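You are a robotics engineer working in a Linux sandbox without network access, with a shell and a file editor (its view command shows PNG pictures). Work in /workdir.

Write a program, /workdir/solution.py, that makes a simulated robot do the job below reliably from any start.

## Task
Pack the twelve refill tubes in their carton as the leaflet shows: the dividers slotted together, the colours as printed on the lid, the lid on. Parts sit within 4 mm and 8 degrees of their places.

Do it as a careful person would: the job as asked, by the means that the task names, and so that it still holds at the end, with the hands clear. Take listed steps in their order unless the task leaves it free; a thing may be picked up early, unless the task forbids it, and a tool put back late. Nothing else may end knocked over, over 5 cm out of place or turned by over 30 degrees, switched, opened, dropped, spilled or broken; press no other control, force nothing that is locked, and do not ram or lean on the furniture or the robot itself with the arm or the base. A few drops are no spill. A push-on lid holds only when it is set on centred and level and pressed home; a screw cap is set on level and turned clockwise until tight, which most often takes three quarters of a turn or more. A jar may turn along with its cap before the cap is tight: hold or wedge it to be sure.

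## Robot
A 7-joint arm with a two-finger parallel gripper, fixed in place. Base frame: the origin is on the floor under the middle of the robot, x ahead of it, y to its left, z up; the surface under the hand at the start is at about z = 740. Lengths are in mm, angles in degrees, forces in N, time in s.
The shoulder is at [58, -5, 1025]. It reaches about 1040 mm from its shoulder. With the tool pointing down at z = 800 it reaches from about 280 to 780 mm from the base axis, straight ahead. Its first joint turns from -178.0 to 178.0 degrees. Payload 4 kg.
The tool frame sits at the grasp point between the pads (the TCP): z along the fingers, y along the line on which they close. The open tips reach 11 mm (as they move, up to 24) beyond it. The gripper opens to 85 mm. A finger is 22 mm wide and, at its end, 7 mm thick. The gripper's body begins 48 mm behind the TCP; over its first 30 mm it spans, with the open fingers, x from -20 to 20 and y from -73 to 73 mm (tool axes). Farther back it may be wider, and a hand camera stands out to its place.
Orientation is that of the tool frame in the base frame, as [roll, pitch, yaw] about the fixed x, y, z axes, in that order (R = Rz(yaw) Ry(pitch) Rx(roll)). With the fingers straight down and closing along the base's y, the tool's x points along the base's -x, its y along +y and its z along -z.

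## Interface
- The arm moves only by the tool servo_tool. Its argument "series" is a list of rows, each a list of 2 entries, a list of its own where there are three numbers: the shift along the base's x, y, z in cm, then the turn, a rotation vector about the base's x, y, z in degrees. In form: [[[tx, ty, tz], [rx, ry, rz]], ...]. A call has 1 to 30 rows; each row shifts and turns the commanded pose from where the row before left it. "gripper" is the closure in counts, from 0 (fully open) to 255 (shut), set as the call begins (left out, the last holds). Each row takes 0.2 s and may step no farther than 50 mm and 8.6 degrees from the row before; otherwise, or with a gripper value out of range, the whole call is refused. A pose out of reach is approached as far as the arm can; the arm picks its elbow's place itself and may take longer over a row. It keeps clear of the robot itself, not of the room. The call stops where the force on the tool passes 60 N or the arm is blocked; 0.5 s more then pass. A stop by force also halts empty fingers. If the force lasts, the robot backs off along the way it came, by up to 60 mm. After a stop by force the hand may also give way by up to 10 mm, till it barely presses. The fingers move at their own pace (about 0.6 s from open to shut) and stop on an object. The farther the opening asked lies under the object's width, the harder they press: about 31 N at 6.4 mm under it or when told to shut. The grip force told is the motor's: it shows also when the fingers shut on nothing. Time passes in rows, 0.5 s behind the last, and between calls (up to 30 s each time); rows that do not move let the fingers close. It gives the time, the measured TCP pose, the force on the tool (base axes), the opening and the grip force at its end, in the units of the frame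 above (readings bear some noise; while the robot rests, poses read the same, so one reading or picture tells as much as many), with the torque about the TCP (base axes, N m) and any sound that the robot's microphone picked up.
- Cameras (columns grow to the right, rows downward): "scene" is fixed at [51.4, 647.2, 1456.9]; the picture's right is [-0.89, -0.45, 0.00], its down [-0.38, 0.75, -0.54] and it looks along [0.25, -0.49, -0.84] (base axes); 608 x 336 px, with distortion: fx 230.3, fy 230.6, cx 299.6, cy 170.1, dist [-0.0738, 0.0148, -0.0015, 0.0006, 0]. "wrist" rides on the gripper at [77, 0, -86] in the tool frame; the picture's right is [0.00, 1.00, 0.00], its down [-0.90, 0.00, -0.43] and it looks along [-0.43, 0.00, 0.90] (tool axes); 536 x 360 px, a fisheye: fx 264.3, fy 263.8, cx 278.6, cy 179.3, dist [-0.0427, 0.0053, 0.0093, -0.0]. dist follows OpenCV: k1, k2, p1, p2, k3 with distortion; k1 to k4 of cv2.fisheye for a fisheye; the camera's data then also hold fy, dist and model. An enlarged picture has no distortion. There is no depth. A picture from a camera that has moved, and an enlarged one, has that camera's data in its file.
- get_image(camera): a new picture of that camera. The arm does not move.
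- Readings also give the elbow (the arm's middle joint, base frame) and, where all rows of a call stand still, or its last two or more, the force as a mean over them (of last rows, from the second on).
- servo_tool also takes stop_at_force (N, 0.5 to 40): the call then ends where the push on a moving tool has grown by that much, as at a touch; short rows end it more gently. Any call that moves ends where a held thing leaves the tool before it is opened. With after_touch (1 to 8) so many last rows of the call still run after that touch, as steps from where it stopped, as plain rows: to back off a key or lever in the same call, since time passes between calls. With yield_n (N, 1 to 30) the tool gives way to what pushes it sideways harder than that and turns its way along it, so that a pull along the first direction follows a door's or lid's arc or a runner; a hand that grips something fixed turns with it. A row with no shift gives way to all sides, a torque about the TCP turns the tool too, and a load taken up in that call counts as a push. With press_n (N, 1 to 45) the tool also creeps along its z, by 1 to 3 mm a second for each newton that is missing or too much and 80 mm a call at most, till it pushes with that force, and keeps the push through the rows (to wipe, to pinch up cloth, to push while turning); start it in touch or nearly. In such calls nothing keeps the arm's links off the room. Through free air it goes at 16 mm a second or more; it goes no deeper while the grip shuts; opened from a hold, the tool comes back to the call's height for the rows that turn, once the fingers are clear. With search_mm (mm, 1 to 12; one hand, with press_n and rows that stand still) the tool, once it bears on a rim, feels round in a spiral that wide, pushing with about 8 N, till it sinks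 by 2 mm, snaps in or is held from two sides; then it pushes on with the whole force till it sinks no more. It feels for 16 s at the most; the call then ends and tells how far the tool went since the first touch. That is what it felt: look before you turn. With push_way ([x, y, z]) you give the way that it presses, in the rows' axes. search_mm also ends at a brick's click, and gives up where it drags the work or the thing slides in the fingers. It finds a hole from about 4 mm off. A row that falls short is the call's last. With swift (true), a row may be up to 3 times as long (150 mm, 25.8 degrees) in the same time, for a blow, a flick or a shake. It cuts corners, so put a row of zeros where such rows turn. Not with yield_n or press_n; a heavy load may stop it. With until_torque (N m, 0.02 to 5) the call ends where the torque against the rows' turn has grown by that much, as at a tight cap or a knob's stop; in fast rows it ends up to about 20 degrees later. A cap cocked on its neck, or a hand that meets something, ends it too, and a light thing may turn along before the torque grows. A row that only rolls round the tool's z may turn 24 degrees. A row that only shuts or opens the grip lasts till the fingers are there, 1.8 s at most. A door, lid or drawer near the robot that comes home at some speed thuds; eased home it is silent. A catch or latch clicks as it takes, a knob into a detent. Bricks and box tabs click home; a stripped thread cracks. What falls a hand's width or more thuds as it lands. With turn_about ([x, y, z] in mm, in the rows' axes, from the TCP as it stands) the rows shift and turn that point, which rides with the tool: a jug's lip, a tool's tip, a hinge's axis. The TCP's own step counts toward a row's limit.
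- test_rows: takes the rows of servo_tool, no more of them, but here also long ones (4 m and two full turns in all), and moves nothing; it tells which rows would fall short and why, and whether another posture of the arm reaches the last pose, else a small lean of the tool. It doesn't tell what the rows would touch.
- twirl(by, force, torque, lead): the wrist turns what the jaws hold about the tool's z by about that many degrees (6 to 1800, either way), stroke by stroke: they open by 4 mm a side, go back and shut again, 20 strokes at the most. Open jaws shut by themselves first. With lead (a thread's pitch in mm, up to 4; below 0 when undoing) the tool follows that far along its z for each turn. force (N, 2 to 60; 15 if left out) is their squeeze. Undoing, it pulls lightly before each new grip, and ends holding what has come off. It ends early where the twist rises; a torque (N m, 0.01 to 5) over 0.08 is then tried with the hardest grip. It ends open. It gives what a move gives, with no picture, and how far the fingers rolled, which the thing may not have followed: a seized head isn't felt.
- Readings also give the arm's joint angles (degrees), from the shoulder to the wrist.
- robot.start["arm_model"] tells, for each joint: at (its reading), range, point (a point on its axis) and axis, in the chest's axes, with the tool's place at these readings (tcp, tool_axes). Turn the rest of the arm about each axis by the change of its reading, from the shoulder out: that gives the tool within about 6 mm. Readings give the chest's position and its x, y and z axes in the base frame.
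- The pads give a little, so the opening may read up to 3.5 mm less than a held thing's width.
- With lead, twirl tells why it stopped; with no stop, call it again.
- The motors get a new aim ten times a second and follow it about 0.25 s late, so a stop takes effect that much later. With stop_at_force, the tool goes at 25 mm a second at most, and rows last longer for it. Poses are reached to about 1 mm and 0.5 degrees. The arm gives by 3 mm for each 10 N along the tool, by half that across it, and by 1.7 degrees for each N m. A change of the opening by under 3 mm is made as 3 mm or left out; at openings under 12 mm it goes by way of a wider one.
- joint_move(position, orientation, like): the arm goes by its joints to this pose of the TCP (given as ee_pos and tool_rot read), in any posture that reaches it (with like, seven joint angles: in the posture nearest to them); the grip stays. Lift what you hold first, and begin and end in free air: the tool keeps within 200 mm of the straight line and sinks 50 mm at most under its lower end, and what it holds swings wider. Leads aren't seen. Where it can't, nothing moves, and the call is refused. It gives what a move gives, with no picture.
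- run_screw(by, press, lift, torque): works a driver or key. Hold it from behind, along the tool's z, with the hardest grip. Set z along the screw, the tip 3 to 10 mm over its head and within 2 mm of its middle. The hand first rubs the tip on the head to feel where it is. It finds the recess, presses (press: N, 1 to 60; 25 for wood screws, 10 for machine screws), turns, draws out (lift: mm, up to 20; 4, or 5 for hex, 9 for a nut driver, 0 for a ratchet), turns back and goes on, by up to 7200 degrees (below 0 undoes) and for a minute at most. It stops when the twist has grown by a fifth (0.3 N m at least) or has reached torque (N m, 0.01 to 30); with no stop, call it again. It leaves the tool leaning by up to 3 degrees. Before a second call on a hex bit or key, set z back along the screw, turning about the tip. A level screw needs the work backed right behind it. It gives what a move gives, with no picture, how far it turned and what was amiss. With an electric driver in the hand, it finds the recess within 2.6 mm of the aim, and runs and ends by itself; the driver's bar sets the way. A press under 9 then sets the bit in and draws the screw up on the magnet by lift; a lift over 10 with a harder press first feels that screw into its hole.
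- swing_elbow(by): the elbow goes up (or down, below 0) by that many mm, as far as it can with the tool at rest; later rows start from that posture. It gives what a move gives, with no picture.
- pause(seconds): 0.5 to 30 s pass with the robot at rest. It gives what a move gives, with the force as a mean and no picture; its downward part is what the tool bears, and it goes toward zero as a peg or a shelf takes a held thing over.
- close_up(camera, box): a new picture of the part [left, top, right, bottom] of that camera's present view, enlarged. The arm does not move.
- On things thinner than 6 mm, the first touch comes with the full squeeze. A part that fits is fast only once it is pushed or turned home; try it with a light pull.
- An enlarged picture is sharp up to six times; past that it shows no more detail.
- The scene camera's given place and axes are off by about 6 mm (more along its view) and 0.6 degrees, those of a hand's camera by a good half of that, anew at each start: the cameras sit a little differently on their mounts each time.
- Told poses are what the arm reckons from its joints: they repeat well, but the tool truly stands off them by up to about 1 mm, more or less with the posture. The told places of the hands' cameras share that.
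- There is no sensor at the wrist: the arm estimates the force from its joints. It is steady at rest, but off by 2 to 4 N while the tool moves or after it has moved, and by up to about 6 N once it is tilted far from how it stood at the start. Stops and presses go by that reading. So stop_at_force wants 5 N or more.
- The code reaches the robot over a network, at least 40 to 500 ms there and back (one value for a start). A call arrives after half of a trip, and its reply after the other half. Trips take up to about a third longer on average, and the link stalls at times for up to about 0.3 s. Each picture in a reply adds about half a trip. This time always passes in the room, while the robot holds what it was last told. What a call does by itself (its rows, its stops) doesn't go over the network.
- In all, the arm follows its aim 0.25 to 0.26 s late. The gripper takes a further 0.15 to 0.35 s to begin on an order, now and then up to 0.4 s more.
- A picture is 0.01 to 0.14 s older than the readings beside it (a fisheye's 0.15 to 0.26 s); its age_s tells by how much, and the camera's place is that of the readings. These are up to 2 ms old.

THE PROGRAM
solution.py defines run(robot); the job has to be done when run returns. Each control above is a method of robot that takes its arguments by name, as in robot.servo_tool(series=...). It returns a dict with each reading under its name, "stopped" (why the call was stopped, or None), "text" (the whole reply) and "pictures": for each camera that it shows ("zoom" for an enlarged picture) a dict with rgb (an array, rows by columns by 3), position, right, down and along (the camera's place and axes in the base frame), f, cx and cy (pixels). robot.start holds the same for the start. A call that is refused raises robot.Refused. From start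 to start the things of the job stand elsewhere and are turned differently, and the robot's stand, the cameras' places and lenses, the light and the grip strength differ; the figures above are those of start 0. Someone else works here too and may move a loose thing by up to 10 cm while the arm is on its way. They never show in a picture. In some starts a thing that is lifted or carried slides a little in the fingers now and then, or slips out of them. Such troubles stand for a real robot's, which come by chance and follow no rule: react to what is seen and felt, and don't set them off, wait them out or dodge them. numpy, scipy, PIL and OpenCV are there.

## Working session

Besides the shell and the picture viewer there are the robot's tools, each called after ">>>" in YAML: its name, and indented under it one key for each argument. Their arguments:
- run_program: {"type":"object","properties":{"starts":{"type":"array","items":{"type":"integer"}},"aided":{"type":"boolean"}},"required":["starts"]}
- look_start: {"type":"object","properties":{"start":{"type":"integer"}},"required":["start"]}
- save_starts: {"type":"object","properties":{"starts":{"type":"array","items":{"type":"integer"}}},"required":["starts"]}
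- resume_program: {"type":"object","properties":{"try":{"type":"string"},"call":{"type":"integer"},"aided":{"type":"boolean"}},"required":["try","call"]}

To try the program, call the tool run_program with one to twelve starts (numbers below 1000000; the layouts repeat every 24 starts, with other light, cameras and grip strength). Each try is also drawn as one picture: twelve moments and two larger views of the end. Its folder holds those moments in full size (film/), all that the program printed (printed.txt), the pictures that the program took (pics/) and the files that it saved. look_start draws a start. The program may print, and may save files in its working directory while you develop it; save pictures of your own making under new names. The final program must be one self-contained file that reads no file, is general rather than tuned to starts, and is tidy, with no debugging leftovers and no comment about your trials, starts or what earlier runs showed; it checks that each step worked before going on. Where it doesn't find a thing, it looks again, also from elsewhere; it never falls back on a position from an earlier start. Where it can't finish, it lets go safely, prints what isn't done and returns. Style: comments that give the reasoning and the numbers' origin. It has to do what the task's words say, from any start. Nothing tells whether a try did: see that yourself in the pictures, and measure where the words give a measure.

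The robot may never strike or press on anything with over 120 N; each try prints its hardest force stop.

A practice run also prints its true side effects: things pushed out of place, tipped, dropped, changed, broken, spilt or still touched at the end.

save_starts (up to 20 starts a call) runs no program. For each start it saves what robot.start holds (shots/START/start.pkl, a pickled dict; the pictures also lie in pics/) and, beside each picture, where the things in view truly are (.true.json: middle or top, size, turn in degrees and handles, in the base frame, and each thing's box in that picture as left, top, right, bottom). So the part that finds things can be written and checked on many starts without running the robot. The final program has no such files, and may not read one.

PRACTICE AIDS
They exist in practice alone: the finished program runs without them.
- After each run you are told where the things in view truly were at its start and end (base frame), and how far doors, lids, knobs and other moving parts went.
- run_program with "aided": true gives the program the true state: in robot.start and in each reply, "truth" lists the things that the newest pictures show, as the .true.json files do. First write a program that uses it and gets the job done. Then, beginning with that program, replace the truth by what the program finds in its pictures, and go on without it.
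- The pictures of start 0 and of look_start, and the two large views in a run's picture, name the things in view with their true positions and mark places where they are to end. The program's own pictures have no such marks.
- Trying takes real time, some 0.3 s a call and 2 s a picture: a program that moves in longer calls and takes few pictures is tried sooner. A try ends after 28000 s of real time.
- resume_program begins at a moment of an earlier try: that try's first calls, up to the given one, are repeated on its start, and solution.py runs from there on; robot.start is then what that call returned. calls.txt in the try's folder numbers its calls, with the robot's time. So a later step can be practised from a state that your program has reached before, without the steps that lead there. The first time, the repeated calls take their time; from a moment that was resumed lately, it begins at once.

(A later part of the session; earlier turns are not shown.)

View /workdir/runs/077_start1040/film.png

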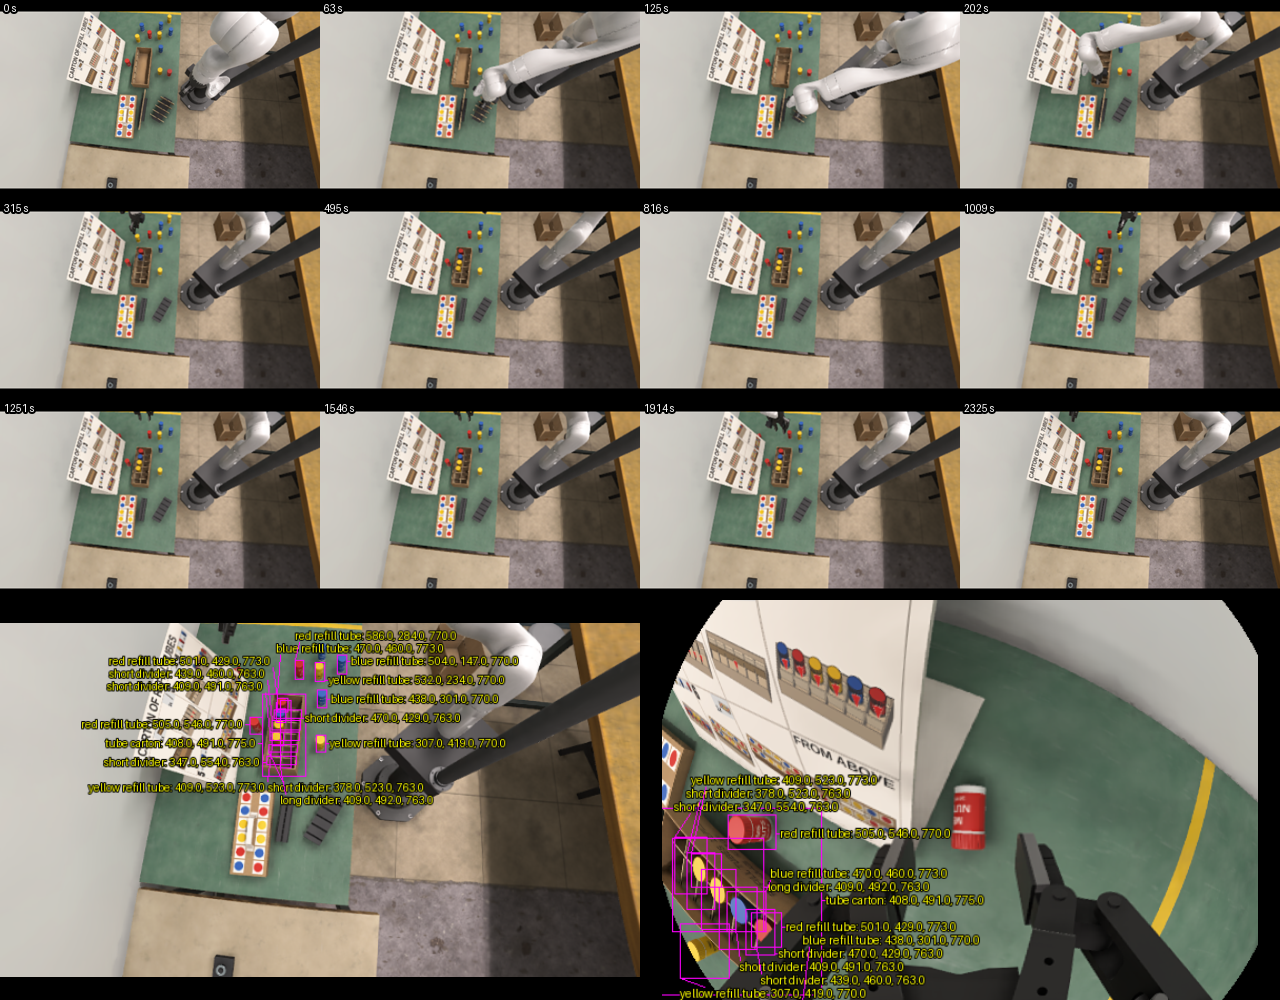

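```bash
cd /workdir; cat src/k_job.py
```

```text
# ---------------------------------------------------------------- the job

class Trouble(Exception):
    """A step went wrong in a way that looking and trying again may mend."""


class Impasse(Exception):
    """Nothing is left to try."""


class Packer:
    # Overviews as (radius from the shoulder, azimuth from the carton): a near and a far ring, then the fringe.
    OVERVIEWS = ((430, 0), (430, 40), (540, 35), (540, 0), (540, -35), (430, -40))
    FRINGE = ((470, -20), (470, 20), (470, -65), (470, 60), (620, -35), (620, 30), (380, -75), (380, 70))

    def __init__(self, robot):
        self.robot, self.arm = robot, Arm(robot)
        self.reach = self.arm.reach
        self.bench = Bench(self.reach)
        self.mount, self.mat, self.tipped = np.zeros(6), None, 0

    # ---- moving

    def holds(self, grip):
        """The pads give, and a tube that hangs by its cap's edge reads thinner still."""
        return max(grip.width - 7, 1.2) < self.arm.opening < grip.width + 5

    def load(self):
        """Where the held part is taken to be."""
        return self.arm.tool * self.bench.grip.inverse()

    def check_hold(self):
        """The fingers close up on a part that slips out, and the move ends there."""
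        bench, part = self.bench, self.bench.held
        if part and not self.holds(bench.grip):
            part.pose, part.lost = self.load(), True
            bench.held = bench.grip = None
            raise Trouble(f"the {part.name} slipped out of the fingers")

    def travel(self, goal, exactly=True):
        """Up, across and down to the goal; for a look, wherever the arm gets to will do."""
        bench, arm = self.bench, self.arm
        for attempt in range(3):
            if attempt == 2 or arm.tangled:
                self.untangle()
            start, end = (bench.lifted(tool, arm.opening) for tool in (arm.tool, goal))
            poses = bench.way_across(arm, start, end)
            if start.p[2] > arm.tool.p[2] + 1:
                poses = arm.way(arm.tool, start, 20.0, arc=False) + poses
            if end.p[2] > goal.p[2] + 1:
                poses += arm.way(end, goal, arc=False)
            arrived = arm.follow(poses)
            self.check_hold()
            if not arrived and np.linalg.norm(arm.last["contact_force"]) > 20 or "force" in str(arm.last["stopped"]):
                bench.headroom = TUBE_HEIGHT    # nothing that can fall on the carton stands higher
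            arm.raise_elbow()
            if arrived or attempt and not exactly:
                return
        raise Trouble("the arm did not get through: " + str(arm.last["stopped"] or "out of reach"))

    def untangle(self):
        """Brings the joints back to the posture that Reach reckons with. A joint move strays by up to 200 mm
        and sinks by up to 50, so it begins near the robot and 60 mm over the leaflet's top."""
        arm, (radius, azimuth) = self.arm, self.reach.polar(self.arm.tool.p)
        LOG('UNTANGLE')
        self.rise()
        arm.straight(Pose(self.reach.point(min(radius, 540), azimuth, self.bench.table + 325), arm.tool.R))
        if arm.tool.p[2] > self.bench.table + 300:
            outlook = self.bench.outlook(540, np.clip(azimuth, -70, 70))
            arm.follow(arm.way(arm.tool, outlook))
            arm.unwind(outlook)
        self.check_hold()

    def feel(self, *goals, force=8):
        """Lines up over the first goal and feels its way through them at 20 mm/s; gives how far short it ended.
        8 N is clear of the 4 N by which the force reading strays."""
        arm = self.arm
        arm.straight(Pose((*goals[0].p[:2], arm.tool.p[2]), goals[0].R))
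        self.check_hold()
        legs = zip((arm.tool,) + goals, goals)
        arm.follow([pose for start, end in legs for pose in arm.way(start, end, 4.0, arc=False)], stop_at_force=force)
        self.check_hold()
        return float(np.linalg.norm(arm.tool.p - goals[-1].p))

    def rise(self, back=UP):
        """Backs off 20 mm, then goes up to where it passes over everything."""
        arm = self.arm
        clear = arm.tool.shifted(20 * back)
        arm.follow(arm.way(arm.tool, clear, 10.0, arc=False)
                   + arm.way(clear, self.bench.lifted(clear, arm.opening), 15.0, arc=False))
        self.check_hold()

    def let_go(self, pose):
        """Opens just enough, and leaves the part to be looked at in the pose it was meant to have."""
        bench, part, grip = self.bench, self.bench.held, self.bench.grip
        self.arm.grip(grip.release)
        bench.held = bench.grip = None
        part.pose, part.known = pose, False
        self.rise(part.approach(pose, grip))

    # ---- looking

    def look(self):
        picture = self.robot.get_image(camera="wrist")["pictures"]["wrist"]
        sight = Sight(picture, self.arm.tool, self.arm.opening, self.mat).remount(self.mount)
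        self.mat = sight.mat
        return sight

    def past_load(self, sight):
        part = self.bench.held
        return sight.without([self.load()(1.05 * box_corners(*part.body[0]))]) if part else sight

    def overview(self, radius, azimuth):
        self.travel(self.bench.outlook(radius, azimuth), exactly=False)
        return self.past_load(self.look())

    def look_round(self, point, wider=0.0):
        """Three close sights of a point, from its left, its front and its right."""
        radius, azimuth = self.reach.polar(point)
        sights = []
        for side, lean, back in ((-1, 0, 30), (0, 20, 50 + 2 * wider), (1, 0, 30)):
            spot = self.reach.point(np.clip(radius - back, 370, 640 - back), azimuth, self.bench.table + 185)
            axes = hand_axes(azimuth + 80 * side, lean, azimuth)
            self.travel(Pose(spot + side * wider * heading(azimuth + 90), axes), exactly=False)
            sights.append(self.look())
        return sights

    def watch_tubes(self, sights, point):
        """Brings the loose tubes round a point up to date, for they may have been moved into the way."""
        plan = Plan(point, 130)
        for colour in COLOURS:
            for tube in self.bench.loose(colour)[:1]:
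                tube.search(sights, plan)

    def sweep(self, thing):
        """Sights in which to look for a thing, and the point they are about: from over its last place, from
        close by if it fell, and then from ever farther overviews."""
        azimuth = self.reach.polar(self.bench.carton.pose.p)[1]
        spots, sights = [(radius, azimuth + by) for radius, by in self.FRINGE + self.OVERVIEWS], []
        if thing.pose:
            radius, toward = self.reach.polar(thing.pose.p)
            spots.sort(key=lambda spot: np.linalg.norm(self.reach.point(spot[0] + 90, spot[1], 0) - thing.pose.p))
            spots[:0] = [(min(radius - 60, 620), toward + by) for by in (-7, 7)]
        if thing.lost:
            yield self.look_round(thing.pose.p, 45), thing.pose.p
        for radius, toward in spots:
            sights.append(self.overview(radius, toward))
            if len(sights) > 1 or not thing.lost:
                yield sights[-4:], self.reach.point(radius + 130, toward, 0)

    def find(self, thing):
        """A part that is not found as it should stand is taken to have fallen, and the round is made once more.
        Card on card shows poorly, so a fallen short divider that is seen nowhere is sought by emptying the carton."""
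        thing.lost = thing.lost or thing.pose is not None and not thing.is_ready()
        for _ in range(2):
            for sights, middle in self.sweep(thing):
                thing.search(sights, Plan(middle, 450, 2.5))
                if thing.lost:
                    thing.search_fallen(sights[-3:], self.look_round)
                if thing.known:
                    return
            if thing.lost and self.tip_out(thing):
                raise Trouble(f"the {thing.name} may have lain unseen in the carton")
            thing.lost = thing.pose is not None
        raise Impasse(f"the {thing.name} was not found")

    def work_azimuth(self):
        """Which way the red and blue things on the mat lie in the scene camera's picture."""
        scene = Sight(self.robot.start["pictures"]["scene"])
        on_mat = cv2.blur(scene.fields["mat"], (25, 25)) > 0.3
        rows, columns = np.nonzero(on_mat & (np.maximum(scene.fields["red"], scene.fields["blue"]) > 0.7))
        polar = map(self.reach.polar, scene.on_level(np.column_stack([columns, rows]), TABLE + TUBE_HEIGHT / 2))
        near = [azimuth for radius, azimuth in polar if 300 < radius < 950 and abs(azimuth) < 110]
        return float(np.percentile(near, 75) if len(near) > 20 else self.reach.polar(self.arm.tool.p)[1])

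    def survey(self):
        """Finds the carton, calibrates the camera on it, and finds everything round it."""
        bench, carton = self.bench, self.bench.carton
        sights = []
        for azimuth in self.work_azimuth() + np.array([0, 35, -35, 70, -70, 105, -105]):
            sights.append(self.overview(470, azimuth))
            carton.search(sights, Plan(self.reach.point(600, azimuth, 0), 450, 2.5))
            if carton.known:
                break
        else:
            raise Impasse("the carton was not found")
        azimuth = self.reach.polar(carton.pose.p)[1]
        sights += [self.overview(radius, azimuth + by) for radius, by in self.OVERVIEWS]
        middle = self.reach.point(600, azimuth, 0)
        bench.leaflet.search(sights, Plan(middle, 500, 4.0))
        sights += self.look_round(carton.pose.p)
        self.mount, carton.pose = calibrate(sights, carton.pose)
        bench.table = carton.pose.p[2]
        sights = [sight.remount(self.mount) for sight in sights]
        LOG('mount', self.mount, carton.pose, fit(sights, carton_outline, carton.pose)[1:])
        plan = Plan(middle, 600, 2.5)
        bench.note_mat(sights, plan)
        for thing in [bench.lid, *bench.racks] + bench.tubes[::4]:
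            thing.search(sights, plan)
        LOG('unknown', [part.name for part in bench.parts if not part.known])
        if not bench.lid.known:
            self.find(bench.lid)

    # ---- taking and putting

    def choose(self, parts, place):
        """A part and a grip for it, and whether it can go straight to the place or has to be set down on the way.
        Parts in the carton come first, then others that have gone astray. One that cannot be taken is moved to
        where that may go better: at once if it is in the carton, else when there is no other."""
        bench = self.bench
        known = sorted((part for part in parts if part.known), key=lambda part: part.rank(place))
        inside = [part for part in known if bench.carton.covers(part.corners().mean(0))]
        for group, stuck in ((inside, inside), ([part for part in known if part.astray()], []), (known, known)):
            for part in group:
                grip = part.is_ready() and bench.plan(part, part.pose, [bench.carton.pose * place], part.drop)
                if grip:
                    return part, grip, True
            for part in group:
                for targets, drop in bench.rests(part) if bench.frees(part, np.zeros(3)) else ():
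                    grip = bench.plan(part, part.pose, targets, drop)
                    if grip:
                        return part, grip, False
            for part in stuck:
                if self.dislodge(part):
                    part.known, part.lost = False, not part.steady()
                    raise Trouble(f"the {part.name} could not be taken where it lay")
        raise Impasse(f"there is no way to take the {parts[0].name}")

    def dislodge(self, part):
        """Moves a part that cannot be taken; False if that cannot be done either. A drag slips on a sloping
        part and takes along the light rack under one, so there a push is tried first. What did not shift it
        the last time comes last. Down between the walls, either would only move the carton."""
        bench, centre = self.bench, part.corners().mean(0)
        if isinstance(part, Tube) and part.is_ready() or isinstance(part, Divider) and part.racked:
            return False
        sunk = lowest(part.body, part.pose) < bench.table + FLOOR + NOTCH
        if bench.carton.covers(centre) and (sunk or len(bench.stuck) >= 2) and self.tip_out(part):
            return True

        def drag():
            return any(self.slide(part, shift) for shift in bench.ways_out(part))

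        face = part.pose.R[:, np.ptp(part.body[0], axis=0).argmin()]
        sloping = abs(face[2]) < 0.95 or bench.on_rack(part)
        in_vain = sum(np.linalg.norm(centre - earlier) < 8 for earlier in bench.stuck)
        bench.stuck.append(centre)
        return self.shove(part) or drag() if (sloping + in_vain) % 2 else drag() or self.shove(part)

    def tip_out(self, stray):
        """Empties the carton over a free spot and sets it back, having stood the packed dividers aside. This is
        for a short divider only, as nothing else is in the carton then; False if it cannot be done."""
        bench, arm, carton = self.bench, self.arm, self.bench.carton
        grip = stray.name == "short divider" and self.tipped < 3 and bench.plan(carton, carton.pose, [carton.pose], 0.0)
        if not grip:
            return False
        for divider in (divider for divider in bench.dividers if divider.packed):
            divider.pose, divider.packed = divider.now(), False
            by_faces = bench.plan(divider, divider.pose, *next(bench.rests(divider)))
            if by_faces:
                self.take(divider, by_faces)
                self.set_down()
        self.tipped += 1
        way, spot = bench.pouring(grip, stray)
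        if not way:
            return False
        self.take(carton, grip)
        for divider in bench.dividers:
            if divider is stray or divider.pose and carton.covers(divider.corners().mean(0)):
                divider.pose, divider.known, divider.lost = Pose(spot), False, True
        self.travel(way[0])
        arm.follow(way + way[-1:] * 5)
        arm.follow(way[np.argmin([apart(arm.tool, tool) for tool in way])::-1])
        self.check_hold()
        self.set_down()
        bench.forget_mishaps()
        return True

    def shove(self, part):
        """Pushes a part with the shut fingertips; False if the hand has no way there."""
        path = self.bench.best_shove(part)
        if path:
            self.arm.grip(0)
            self.travel(self.bench.raised(path[0], 0))
            self.feel(*path)
            self.rise(unit(4 * UP + unit(path[0].p - path[1].p)))
        return bool(path)

    def slide(self, part, shift):
        """Drags a part along with the shut fingertips resting on it; False if the hand has no way there."""
        bench, arm = self.bench, self.arm
        touch, stroke = bench.best_touch(part, shift)
        LOG('SLIDE', part.name, shift, stroke, touch, touch and lean_and_yaw(touch.R))
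        if not touch:
            return False
        arm.grip(0)
        self.travel(bench.raised(touch, 0))
        if self.feel(touch.shifted(UP)) < 6:
            start = arm.tool.p
            arm.follow([arm.tool] * 4, press_n=7, push_way=[0, 0, -1])
            # The press and the friction each put the arm up to 2 mm off, which the next stroke makes up for.
            for _ in range(4):
                rest = (start + stroke - arm.tool.p) * (1, 1, 0)
                if np.linalg.norm(rest) < 0.7 or np.linalg.norm(arm.last["contact_force"]) > 20:
                    break
                arm.straight(arm.tool.shifted(rest), step=4.0, press_n=7, push_way=[0, 0, -1])
            part.pose = part.pose.shifted((arm.tool.p - start) * (1, 1, 0))
        self.rise()
        return True

    def take(self, part, grip):
        """Looks at the part from above and again between the fingers, and closes them."""
        bench, arm = self.bench, self.arm
        if abs(arm.opening - grip.spread) > 2:
            arm.grip(grip.spread)
        self.travel(bench.way_in(part, part.pose, grip)[0])
        sights, expected = [self.look()], part.pose
        self.watch_tubes(sights, expected.p)
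        if part.is_ready():
            part.note(part.from_above(sights[0]))
        if not part.known or apart(part.pose, expected) > 10:
            part.lost = not (part.known or part.steady())
            raise Trouble(f"the {part.name} was not where it had been seen")
        _, near, tool = bench.way_in(part, part.pose, grip)
        if bench.room(tool, grip.spread, bench.around(part)) < -0.5:
            raise Trouble(f"something stood too near the {part.name}")
        # The height of a part that lies on another is less sure, so the fingers go on by 2.5 mm or till they touch.
        extra = 0.0 if part.is_ready() else np.clip(lowest(hand_boxes(grip.width), tool) - bench.table, 0, 2.5)
        short = self.feel(near, tool.shifted(extra * unit(tool.p - near.p))) - extra
        if 3 < short < part.depth_to_spare(grip):
            arm.straight(arm.tool.shifted(UP * 4))
            short = 0.0
        if short > 3 or part.is_ready() and part.has_left(self.look()):
            fault = f"the {part.name} was not between the fingers"
        else:
            arm.grip(0)
            if self.holds(grip):
                bench.held, bench.grip, part.known = part, part.settled(grip.at(part.pose.inverse() * arm.tool)), False
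                for other in bench.parts:
                    if other.known and not other.is_ready():    # it may have leaned on this one
                        other.known = clearance(part.body, part.pose, other.pose(other.shape)) >= 10
                self.rise(part.approach(part.pose, grip))
                return
            fault = f"the fingers closed to {arm.opening:.0f} mm on the {part.name}"
            arm.grip(grip.spread)
        bench.misses.append(tool)
        part.known = False
        self.rise(part.approach(part.pose, grip))
        raise Trouble(fault)

    def aim(self, part, place):
        """Brings the held part near its place, and looks at both. Gives the pose that it is to have, and how
        far short of that the fingers have to let go."""
        bench, carton = self.bench, self.bench.carton
        for _ in range(4):
            if not carton.known:
                self.find(carton)
            _, target, height = bench.best_put(part, bench.grip, [carton.pose * place], part.drop)
            if not target:
                raise Trouble(f"there is no way to put the {part.name} in as it is held")
            sights, expected, grip = [], carton.pose, bench.grip
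            for _ in range(3):
                self.travel(bench.viewpoint(sights) if sights else bench.raised(target * grip, grip.width, part, grip))
                sight = self.look()
                LOG('HELD', self.robot.n, part.name, self.load())
                seen = part.in_hand(sight, self.load())
                if seen:
                    LOG('in hand', self.load().local(seen.p), turn_of(self.load().R.T @ seen.R))
                    bench.grip = grip.at(seen.inverse() * self.arm.tool)
                sights.append(self.past_load(sight))
                # Past the lid the rim shows poorly, so the pose seen with an empty hand is kept if it still holds.
                stays = part is bench.lid and carton.stays(sights)
                carton.note(expected if stays else carton.confirm(sights, expected))
                if carton.known:
                    break
            if carton.known and apart(carton.pose, expected) < 8 and apart(bench.grip, grip) < 8:
                return carton.pose * expected.inverse() * target, height
        raise Trouble("the carton was not where it had been seen")

    def put(self, part, place):
        """Lowers the part into its place, lets go if it got there, and looks where it is."""
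        bench, arm, carton = self.bench, self.arm, self.bench.carton
        target, height = self.aim(part, place)
        grip, goal = bench.grip, target * bench.grip
        # Aiming 1.5 mm low makes sure that a part which can reach the floor does.
        self.feel(goal.shifted(UP * (height or -1.5)))
        left = arm.tool.p[2] - goal.p[2]
        LOG('left', part.name, height, left)
        arrived = left < part.leeway
        if arrived and part is bench.lid:
            # Pressed home with 25 N, under which the arm gives 7.5 mm; if it goes all the way, nothing is under it.
            arrived = not arm.straight(goal.shifted(-UP * 14), step=2.0, stop_at_force=25)
            self.check_hold()
            part.pressed = arrived
        elif arrived:
            arrived = not carton.has_left(self.past_load(self.look()))
        if not arrived:
            carton.known = False
            self.back_out(part)
            raise Trouble(f"the {part.name} missed its place, {left:.0f} mm short of home")
        self.let_go(target)
        if isinstance(part, Divider) and left > 3:
            self.tamp(target, grip)
        part.note(part.confirm([self.look()], target, FREE if part is bench.lid else None))
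        part.lost = not part.known
        LOG('placed', part.known and (carton.pose * place).local(part.pose.p))

    def back_out(self, part):
        """Draws back a part that has missed. A short divider that has turned in the fingers can wedge between
        the walls and take the light carton along; it is then set back, and rocked to one side or the other."""
        carton, stop, foot = self.bench.carton, self.arm.tool, self.load().shifted(-UP * DIVIDER_HEIGHT)
        self.rise()
        for rock in (10, -10) if part.name == "short divider" else ():
            stayed = carton.confirm([self.past_load(self.look())], carton.pose)
            if stayed and apart(stayed, carton.pose) < 8:
                return
            self.feel(stop)
            self.arm.straight(foot.nudged([0, 0, 0, 0, rock, 0]) * foot.inverse() * self.arm.tool, 2.0, stop_at_force=8)
            self.rise()

    def tamp(self, pose, grip):
        """Follows a divider that was let go early down with one of the shut fingertips."""
        self.arm.grip(0)
        self.feel(pose * Grip(grip.shifted((0, 3.5, 0)), 0, 0, 0).down_to(-2), force=15)
        self.rise()

    def set_down(self):
        """Puts the held part on the best of its resting places, else where it was taken."""
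        bench, part, grip = self.bench, self.bench.held, self.bench.grip
        options = (bench.best_put(part, grip, targets, drop) for targets, drop in bench.rests(part))
        _, target, height = next((option for option in options if option[1]), (0, part.pose, 0.0))
        LOG('SET DOWN', part.name, target, height)
        self.travel(bench.raised(target * grip, grip.width, part, grip))
        sights = [self.past_load(self.look())]
        self.watch_tubes(sights, target.p)
        rack = next((rack for rack in bench.racks
                     if rack.pose and clearance(rack.body, rack.pose, target(part.shape)) < 4), None)
        if rack:
            seat = rack.pose.inverse() * target
            rack.refresh(sights)
            if apart(rack.pose * seat, target) > 25:
                raise Trouble("the rack was not where it had been seen")
            target = rack.pose * seat
        if part is not bench.lid and clearance(part.body, target, bench.obstacles(rack)) < -1.2:
            raise Trouble(f"the spot for the {part.name} was taken")
        self.feel((target * grip).shifted(UP * (height or -1.5)))
        self.let_go(target)
        part.note(part.confirm([self.look()], target) if part.is_ready() else None)
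        part.lost = not part.known

    def install(self, kind, place):
        """Brings one of this kind of parts to the place; after a mishap it takes stock and goes on from there."""
        bench, lid = self.bench, self.bench.lid
        if bench.packed_at(place):
            return
        for _ in range(20):
            parts = [part for part in kind if not part.packed]
            try:
                if bench.held:
                    self.set_down()
                # A falling part may have shifted the carton; a fallen lid may hide it, and is taken up first.
                hidden = lid in parts and not (lid.known and lid.steady() and not lid.astray())
                if not hidden and (not bench.carton.known or any(part.lost for part in parts)):
                    self.find(bench.carton)
                for part in parts:
                    if not part.known and (part.pose or not any(other.known for other in parts)):
                        self.find(part)
                    if part.sits(place):
                        part.packed, part.place = True, place
                        bench.forget_mishaps()
                        return
                part, grip, direct = self.choose(parts, place)
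                LOG('TAKE', part.name, part.pose, direct)
                self.take(part, grip)
                if direct:
                    self.put(part, place)
            except Trouble as trouble:
                print("Again:", trouble)
        raise Impasse(f"a {kind[0].name} would not go in")

    def inspect(self):
        """Looks at all tubes before the lid hides them, and gives those that stand off the middle of their cells.
        2.5 mm leaves 1.5 of the task's 4 to the camera's error."""
        bench, carton = self.bench, self.bench.carton
        sights = self.look_round(carton.pose.p)
        carton.note(carton.confirm(sights, carton.pose))
        if not carton.known:
            self.find(carton)
            sights = self.look_round(carton.pose.p)
        for tube in bench.tubes:
            tube.note(tube.confirm(sights, tube.now()))
            tube.packed = tube.sits(tube.place)
        LOG('inspect', [np.round(tube.off(tube.place)[:2], 1).tolist() if tube.known else None for tube in bench.tubes])
        return [tube for tube in bench.tubes if tube.packed and np.linalg.norm(tube.off(tube.place)) > 2.5]

    def pack(self):
        """In the leaflet's order: short dividers, long divider, back row, front row, lid."""
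        bench = self.bench
        self.survey()
        for kind in (bench.dividers[:-1], bench.dividers[-1:]):
            while not all(divider.packed for divider in kind):  # tipping the carton out empties places again
                self.install(kind, next(place for place in kind[0].places if not bench.packed_at(place)))
        away = bench.carton.pose.R[:, 1] @ (bench.carton.pose.p - self.reach.shoulder)
        cells = sorted(zip(Tube.places, bench.lid.colours), key=lambda cell: -away * cell[0].p[1])
        for rounds_left in (3, 2, 1, 0):
            for place, colour in cells:
                self.install(bench.loose(colour), place)
            askew = self.inspect()
            if not rounds_left or not askew and not bench.loose():
                break
            for tube in askew:
                self.slide(tube, (tube.now().p - tube.pose.p) * (1, 1, 0))
        if bench.loose():
            raise Impasse("the tubes would not stay in their cells")
        for tube in askew:
            print(f"Not done: a {tube.name} stays {np.linalg.norm(tube.off(tube.place)):.1f} mm off its cell's middle")
        self.install([bench.lid], Lid.places[0])

    def withdraw(self):
        """Sets down what is still held, if need be on whatever is under it, and takes the hand well clear."""
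        bench = self.bench
        for _ in range(3):
            if bench.held:
                with suppress(Trouble):
                    self.set_down()
        if bench.held:
            self.feel(self.arm.tool.shifted(UP * (bench.table - lowest(bench.held.body, self.load()))))
            self.let_go(self.load())
        self.rise()
        self.arm.straight(self.arm.tool.shifted(UP * 40))


def run(robot):
    packer = Packer(robot)
    for step in (packer.pack, packer.withdraw):
        try:
            step()
        except Exception as reason:     # whatever ends the job, the hand still has to let go and come clear
            print(f"Stopped ({type(reason).__name__}): {reason}")
    left = [part.name for part in packer.bench.parts if not part.packed]
    print("Not packed: " + ", ".join(left) if left else "Packed.")
```

```bash
cd /workdir; cat src/j_bench.py
```

```text
# ---------------------------------------------------------------- what is on the table, and ways between

class Bench:
    """What is known of the table and the hand's load, and the poses and ways that keep the hand clear."""

    def __init__(self, reach):
        self.reach, self.table = reach, TABLE
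        self.carton, self.leaflet, self.lid = Carton(self), Leaflet(self), Lid(self)
        self.racks = Rack(self, 28.0, 79.0), Rack(self, 71.5, 18.0)
        self.dividers = [Divider(self, self.racks[0], SHORT, k * RACK_PITCH) for k in range(-2, 3)]
        self.dividers.append(Divider(self, self.racks[1], LONG, 0.0))
        self.tubes = [Tube(self, colour) for colour in COLOURS for _ in range(4)]
        self.parts = self.dividers + self.tubes + [self.lid]
        self.bare = self.brink = None
        self.held = self.grip = None
        self.forget_mishaps()

    def forget_mishaps(self):
        """They tell of the present part only: room to add over the carton, grips that failed, places where it stuck."""
        self.headroom, self.misses, self.stuck = 0.0, [], []

    def loose(self, colour=None):
        return [tube for tube in self.tubes if colour in (None, tube.colour) and not tube.packed]

    def packed_at(self, place):
        return any(part.packed and part.place is place for part in self.parts)

    def obstacles(self, *without):
        """Points on all else; a thing that is missed in a picture may yet be where it was."""
        things = [thing for thing in self.parts + [self.carton, self.leaflet, *self.racks]
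                  if thing.pose and not thing.lost and thing not in (self.held, *without)]
        return np.vstack([np.zeros((0, 3))] + [thing.now()(thing.shape) for thing in things])

    def note_mat(self, sights, plan):
        """Its outline, drawn in by 20 mm, and the bare spots in easy reach where something could be set down."""
        mat = plan.mean_under(plan.colour(sights, self.table, "mat"), sheet_of(30, 30), 0) > 0.8
        self.brink = ConvexHull(plan.xy[mat]).equations
        spots = plan.xy[::8, ::8][mat[::8, ::8]]
        self.bare = np.array([(*xy, self.table) for xy in spots if 400 < self.reach.polar(xy)[0] < 600]).reshape(-1, 3)

    def inset(self, points):
        """How far each point is inside that outline."""
        return -(points[..., :2] @ self.brink[:, :2].T + self.brink[:, 2]).max(-1)

    def free_spots(self, part, count=4):
        """The bare spots with most room, up to the 100 mm that a leaning hand needs; near ones first."""
        room = cKDTree(self.obstacles(part)[:, :2]).query(self.bare[:, :2])[0].clip(0, 100)
        spots = []
        for spot in self.bare[np.argsort(np.linalg.norm(self.bare - self.carton.pose.p, axis=1) / 8 - room)]:
            if len(spots) < count and all(np.linalg.norm(spot - other) > 60 for other in spots):
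                spots.append(spot)
        return spots

    def room(self, tool, opening, points):
        """The gap from the points to the hand and to the space between its pads; the fingertips may just
        touch the table."""
        boxes = hand_boxes(opening)
        boxes[[0, 1], 0, 1] *= -1
        near = points[np.linalg.norm(points - tool((0, 0, -90)), axis=1) < 200]
        return min(clearance(boxes, tool, near), lowest(boxes, tool) - self.table + 2)

    def skyline(self, *without):
        """The height of the carton's rim, or of a part that has fallen on it."""
        high = [part for part in self.parts if part.pose and part.pose.p[2] > self.table + RACKED + 3
                and not (part.packed or part.lost) and part not in (self.held, *without)]
        return max([self.table + CARTON[2] + self.headroom] + [part.pose(part.shape)[:, 2].max() for part in high])

    def raised(self, tool, opening, part=None, grip=None):
        """The pose straight above at which the hand passes 18 mm over the skyline, and its load 32 mm,
        as that may slide down by 23."""
        low = lowest(hand_boxes(opening), tool) - 18
        if part:
            low = min(low, lowest(part.body, tool * grip.inverse()) - 32)
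        return tool.shifted(UP * max(self.skyline(part) - low, 0))

    def lifted(self, tool, opening):
        """The same, with what the hand holds now."""
        return self.raised(tool, opening, self.held, self.grip)

    def strain(self, *tools):
        """A cost for postures near the arm's limits, infinite beyond them."""
        cost = 0.0
        for tool in tools:
            if not self.reach.allows(tool):
                return np.inf
            spare, _, twist, bend, roll = self.reach.posture(tool)
            straightness = 0.15 * max(25 - spare, 0) + 0.3 * max(25 - bend, 0)
            cost = max(cost, (roll / 105) ** 4 + (twist / 70) ** 4 + straightness)
        return cost

    def way_in(self, part, pose, grip):
        """Where the hand looks at a part from, where it begins the last stretch, and where it grips."""
        tool = pose * grip
        near = tool.shifted(30 * part.approach(pose, grip))
        return self.raised(near, grip.spread).shifted(UP * part.look_from), near, tool

    def around(self, part):
        """What the hand has to keep clear of when it takes a part; a racked one's grips allow for the rack."""
        return self.obstacles(part, *[part.rack] if isinstance(part, Divider) and part.racked else [])

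    def best_take(self, part, pose, grip, points, limit):
        """From which side to apply a grip, as (cost, grip); (limit, None) if no side costs less."""
        options = []
        for angle in part.turns(pose):
            turned = grip.at(Pose.flat(0, 0, 0, angle) * grip)
            if (pose * turned).R[2, 2] < -0.4 and self.reach.allows(pose * turned):
                way = self.way_in(part, pose, turned)
                missed = sum(np.exp(-apart(way[2], miss) / 30) for miss in self.misses)
                if missed < 2.2 or part.is_ready():     # a fallen one is better moved than tried a fourth time
                    cost = self.strain(*way, self.raised(way[2], grip.width, part, turned)) + 16 * missed
                    options.append((cost, turned, way))
        best = (limit, None)
        for cost, turned, way in sorted(options, key=lambda option: option[0]):
            if cost >= best[0]:
                break
            gap = min(self.room(tool, grip.spread, points) for tool in way[1:])
            cost += 1.5 * max(7 - gap, 0)
            if gap > 0.5 and cost < best[0]:
                best = (cost, turned)
        return best

    def best_put(self, part, grip, targets, drop, limit=np.inf):
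        """How to set a held part on one of the targets, as (cost, the target as the part is turned for it, the
        height over it, `drop` at most, at which the fingers still have room to open)."""
        points, options = self.obstacles(part), []
        for target in targets:
            for turned in (spun(target, angle) for angle in part.turns(target)):
                tool = turned * grip
                if self.reach.allows(tool):
                    options.append((self.strain(tool, self.raised(tool, grip.width, part, grip)), turned))
        best = (limit, None, None)
        for cost, target in sorted(options, key=lambda option: option[0]):
            def fits(height):
                return self.room((target * grip).shifted(UP * height), grip.release, points) > 1.5
            heights = [height for height in np.arange(drop, -0.1, -1) if cost + 0.5 * height < best[0]]
            if heights and fits(heights[0]):
                height = heights[bisect_left(heights, True, key=lambda height: not fits(height)) - 1]
                best = (cost + 0.5 * height, target, height)
        return best

    def plan(self, part, pose, targets, drop):
        """The grip that serves best both to take the part from a pose and to put it on one of the targets."""
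        points = self.around(part) if pose is part.pose else self.obstacles(part)
        least, best = np.inf, None
        for cost, grip in sorted(part.grips(pose), key=lambda option: option[0]):
            if cost >= least:
                break
            taking, turned = self.best_take(part, pose, grip, points, least - cost)
            if turned:
                putting, target, _ = self.best_put(part, part.settled(turned), targets, drop, least - cost - taking)
                if target:
                    least, best = cost + taking + putting, turned
        LOG('plan', part.name, pose, least, best and np.round(lean_and_yaw(best.R)[0]), best and best.p)
        return best

    def rests(self, part):
        """Lists of places to set a part down, each with the drop it allows: first those from which it can be
        packed, then those from which it can be brought to the first, then any."""
        ready, halfway = part.rests()
        yield ready, 1.0
        points = self.obstacles(part)
        yield [pose for pose in halfway
               if clearance(part.body, pose, points) > -1 and self.plan(part, pose, ready, 1.0)], 9.0
        yield part.asides(), 9.0

    def frees(self, part, shift):
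        """Whether the part could be gripped and lifted after a shift. A flat divider may have slid under one that
        overhangs its rack, and would lift that out."""
        pose, points = part.pose.shifted(shift), self.obstacles(part)
        over = [other.pose(other.shape) for other in self.dividers if other.racked and other.pose and other is not part]
        flat = np.ptp(part.corners()[:, 2]) < 8
        if over and flat and clearance(part.body, pose.shifted(UP * 12), np.vstack(over)) < 3:
            return False
        return any(self.best_take(part, pose, grip, points, np.inf)[1] for _, grip in part.grips(pose))

    def best_touch(self, part, shift):
        """The hand's pose with its shut tips on top of a part, and the stroke that it can make from there toward
        the shift; (None, None) if there is none."""
        points, own, boxes, best = self.obstacles(part), part.pose(part.shape), hand_boxes(0), (np.inf, None, None)
        options = [(off + cost, top, *way) for (off, top), (cost, *way) in product(part.tops(), part.strokes(shift))]
        for cost, top, axes, stroke in sorted(options, key=lambda option: option[0]):
            tool = Grip(Pose(top - axes[:, 2] * tip_reach(0), axes), 0, 0, 0).down_to(top[2])
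            if cost >= best[0] or min(self.room(tool.shifted(UP * 12 + by), 0, points) for by in (0, stroke)) < 0:
                continue
            while clearance(boxes, tool, own) < -0.5:
                tool = tool.shifted(UP)
            gap = min(self.room(pose, 0, points) for pose in (tool, tool.shifted(stroke)))
            cost += self.strain(tool, tool.shifted(stroke), self.raised(tool, 0)) + 1.5 * max(7 - gap, 0)
            if gap > 0.5 and cost < best[0]:
                best = (cost, tool, stroke)
        return best[1:]

    def gap_after(self, part, shift, points):
        """The room round a part after a shift; None if it would run into something or come near the table's edge."""
        gaps = [clearance(part.body, part.pose.shifted(share * shift), points) for share in np.linspace(0, 1, 8)]
        centre = part.corners().mean(0)
        if min(gaps) > min(gaps[0], 5) - 2 and self.inset(centre + shift) > min(self.inset(centre), 25) - 1:
            return gaps[-1]
        return None

    def on_rack(self, part):
        return any(clearance(rack.body, rack.pose, part.pose(part.shape)) < 4 for rack in self.racks if rack.pose)

    def ways_out(self, part):
        """Level shifts to drag a part by: first those that free it, and of them those toward room and easy reach.
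        A rack that it touches may come along, and has to stay within 50 mm."""
        points, centre, options = self.obstacles(part), part.corners().mean(0), []
        for length, angle in product((30,) if self.on_rack(part) else (70, 30), range(0, 360, 15)):
            shift = length * heading(self.carton.pose.yaw + angle)
            gap = self.gap_after(part, shift, points)
            if gap is not None:
                stretch = abs(self.reach.polar(centre + shift)[0] - 550)
                options.append((stretch * length / 70 - min(gap, 40) - length, shift))
        shifts = [shift for _, shift in sorted(options, key=lambda option: option[0])]
        yield from (shift for shift in shifts[:12] if self.frees(part, shift))
        yield from shifts

    def best_shove(self, part):
        """Where the shut fingertips begin and end a push on a fallen part; None if there is no room.
        Best is a push that frees it, as by a finger's width past its neighbours; then one that takes it right
        off what it lies on."""
        points, own, boxes = self.obstacles(part), part.pose(part.shape), hand_boxes(0)
        azimuth, best = self.reach.polar(part.pose.p)[1], (np.inf, None)
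        for axis, length in part.pushes():
            way = unit(part.pose.R @ axis * (1, 1, 0))
            end = part.pose(part.body[0].mean(0) - axis * part.body[0, 1])
            if self.gap_after(part, way * length, points) is None:
                continue
            worth = 15 if length > 100 else 0 if self.frees(part, way * length) else 60 - length
            leans = [(0, 0), *product((20, 40), (azimuth, bearing(way) - 90, bearing(way) + 90))]
            for aside, low, yaw, (lean, toward) in product((0, -8, 8, -16, 16), (12, 6, 1), range(0, 360, 90), leans):
                axes = hand_axes(bearing(way) + yaw, lean, toward)
                tips = end + aside * np.cross(UP, way)
                tool = Grip(Pose(tips - axes[:, 2] * tip_reach(0), axes), 0, 0, 0).down_to(end[2] - low)
                strain = self.strain(tool, tool.shifted(way * length), self.raised(tool, 0))
                cost = worth + 0.3 * (abs(aside) + lean - low) + strain
                if cost < best[0] and clearance(boxes, tool, own) < -3:
                    back = next(by for by in range(100) if clearance(boxes, tool.shifted(-way * by), own) > 0)
                    path = [tool.shifted(way * (by - back)) for by in np.linspace(-6, length, 8)]
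                    gap = min(self.room(pose, 0, points) for pose in path)
                    if gap > 1 and cost + max(5 - gap, 0) < best[0]:
                        best = (cost + max(5 - gap, 0), (path[0], path[-1]))
        LOG('shove', part.pose, best[0], *(best[1] or ()))
        return best[1]

    def pouring(self, grip, part):
        """The hand's poses that tip the carton endwise over a free spot, by 115 to 135 degrees, and that spot;
        (None, None) if there is no room. A divider reaches up to 140 mm from the spot when it has landed, and
        must not lie where the carton is set back."""
        carton, points, best = self.carton, self.obstacles(self.carton, part), (np.inf, None, None)
        spots = [spot for spot in self.free_spots(part, 40) if clearance(carton.body, carton.pose, [spot]) > 150]
        start = np.degrees(np.arcsin(grip.R[2, 0]))
        for (rank, spot), yaw, by in product(enumerate(spots[:8]), range(0, 360, 10), (135, 125, 115)):
            turns = (hand_axes(yaw, lean, yaw) for lean in start - np.sign(start) * np.linspace(0, by, 21))
            way = [self.raised(Pose(spot + axes @ grip.R.T @ grip.p, axes), grip.width, carton, grip) for axes in turns]
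            cost = 2 * rank + 135 - by + self.strain(*way) + 0.3 * max(120 - self.inset(spot), 0)
            if cost < best[0] and all(self.room(tool, grip.width, points) > 15
                                      and clearance(carton.body, tool * grip.inverse(), points) > 15 for tool in way):
                best = (cost, way, spot)
        LOG('pouring', best[0], best[2], best[1] and (best[1][-1] * grip.inverse()).tilt)
        return best[1:]

    def gap_to_all(self, opening):
        """A function that gives, for a raised pose of the hand, the gap that it and its load keep to all else."""
        part, grip = self.held, self.grip
        points = self.obstacles(part)
        tall = points[points[:, 2] > self.table + CARTON[2] + 5]

        def gap(tool):
            load = clearance(part.body, tool * grip.inverse(), tall) if part else np.inf
            return min(self.room(tool, opening, points), load)
        return gap

    def outlook(self, radius, azimuth):
        """The hand's pose for a wide view. The camera looks 25 degrees back along the hand; the lean swings it
        outward. Nearer than 380 mm the upper arm would stand upright, where joints 1 and 3 line up; higher, or
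        farther to the left, the forearm would meet the post on the robot's stand."""
        azimuth = np.clip(azimuth, -110, 100)
        lean, height = (np.interp(radius, (380, 540), span) for span in ((0, 35), (280, 320)))
        return Pose(self.reach.point(max(radius, 380), azimuth, self.table + height), hand_axes(azimuth, lean, azimuth))

    def viewpoint(self, sights):
        """A new place near the last sight's from which a side and an end of the carton will show past the load."""
        sight, gap = sights[-1], self.gap_to_all(sights[-1].opening)
        rims = [self.carton.pose(edges.points) for edges in carton_outline()]

        def cost(shift):
            seen = [sight.sees(rim - shift).sum() for rim in rims]
            return np.linalg.norm(shift) / 15 - min(sum(seen[:2]), 50) - 3 * min(max(seen[2:]), 20)

        ticks = range(-180, 181, 30)
        spots = (sight.tool.shifted(shift) for shift in sorted(product(ticks, ticks, (0, 40)), key=cost))
        return next((spot for spot in spots if all(np.linalg.norm(spot.p - s.tool.p) > 50 for s in sights)
                     and self.reach.allows(spot, 3) and gap(spot) > 12), sight.tool)

    def way_across(self, arm, start, end):
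        """Poses between two raised ones; drawn in toward the robot where the leaflet is in the way, and higher
        where a leaning hand would come into line with the forearm."""
        gap = self.gap_to_all(arm.opening)

        def detour(tool, inward, upward):
            radius, azimuth = self.reach.polar(tool.p)
            height = max(tool.p[2], min(tool.p[2] + upward, self.table + 320))
            return Pose(self.reach.point(max(radius - inward, min(radius, 420)), azimuth, height), tool.R)

        wanted, ways = min(15.0, gap(start), gap(end)) - 1, []
        for by in sorted(product((0, 50, 100, 170, 250), (0, 70, 150, 230)), key=sum):
            a, b = detour(start, *by), detour(end, *by)
            poses = [self.lifted(tool, arm.opening) for tool in arm.way(a, b)]
            if any(by):
                poses = arm.way(start, a, arc=False) + poses + arm.way(b, end, arc=False)
            fault = sum(not self.reach.allows(tool, 3) for tool in poses) + max(wanted - min(map(gap, poses)), 0)
            ways.append((fault, poses))
            if not fault:
                break
        if min(w[0] for w in ways): LOG('way fault', [round(float(w[0]), 1) for w in ways])
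        return min(ways, key=lambda way: way[0])[1]
```

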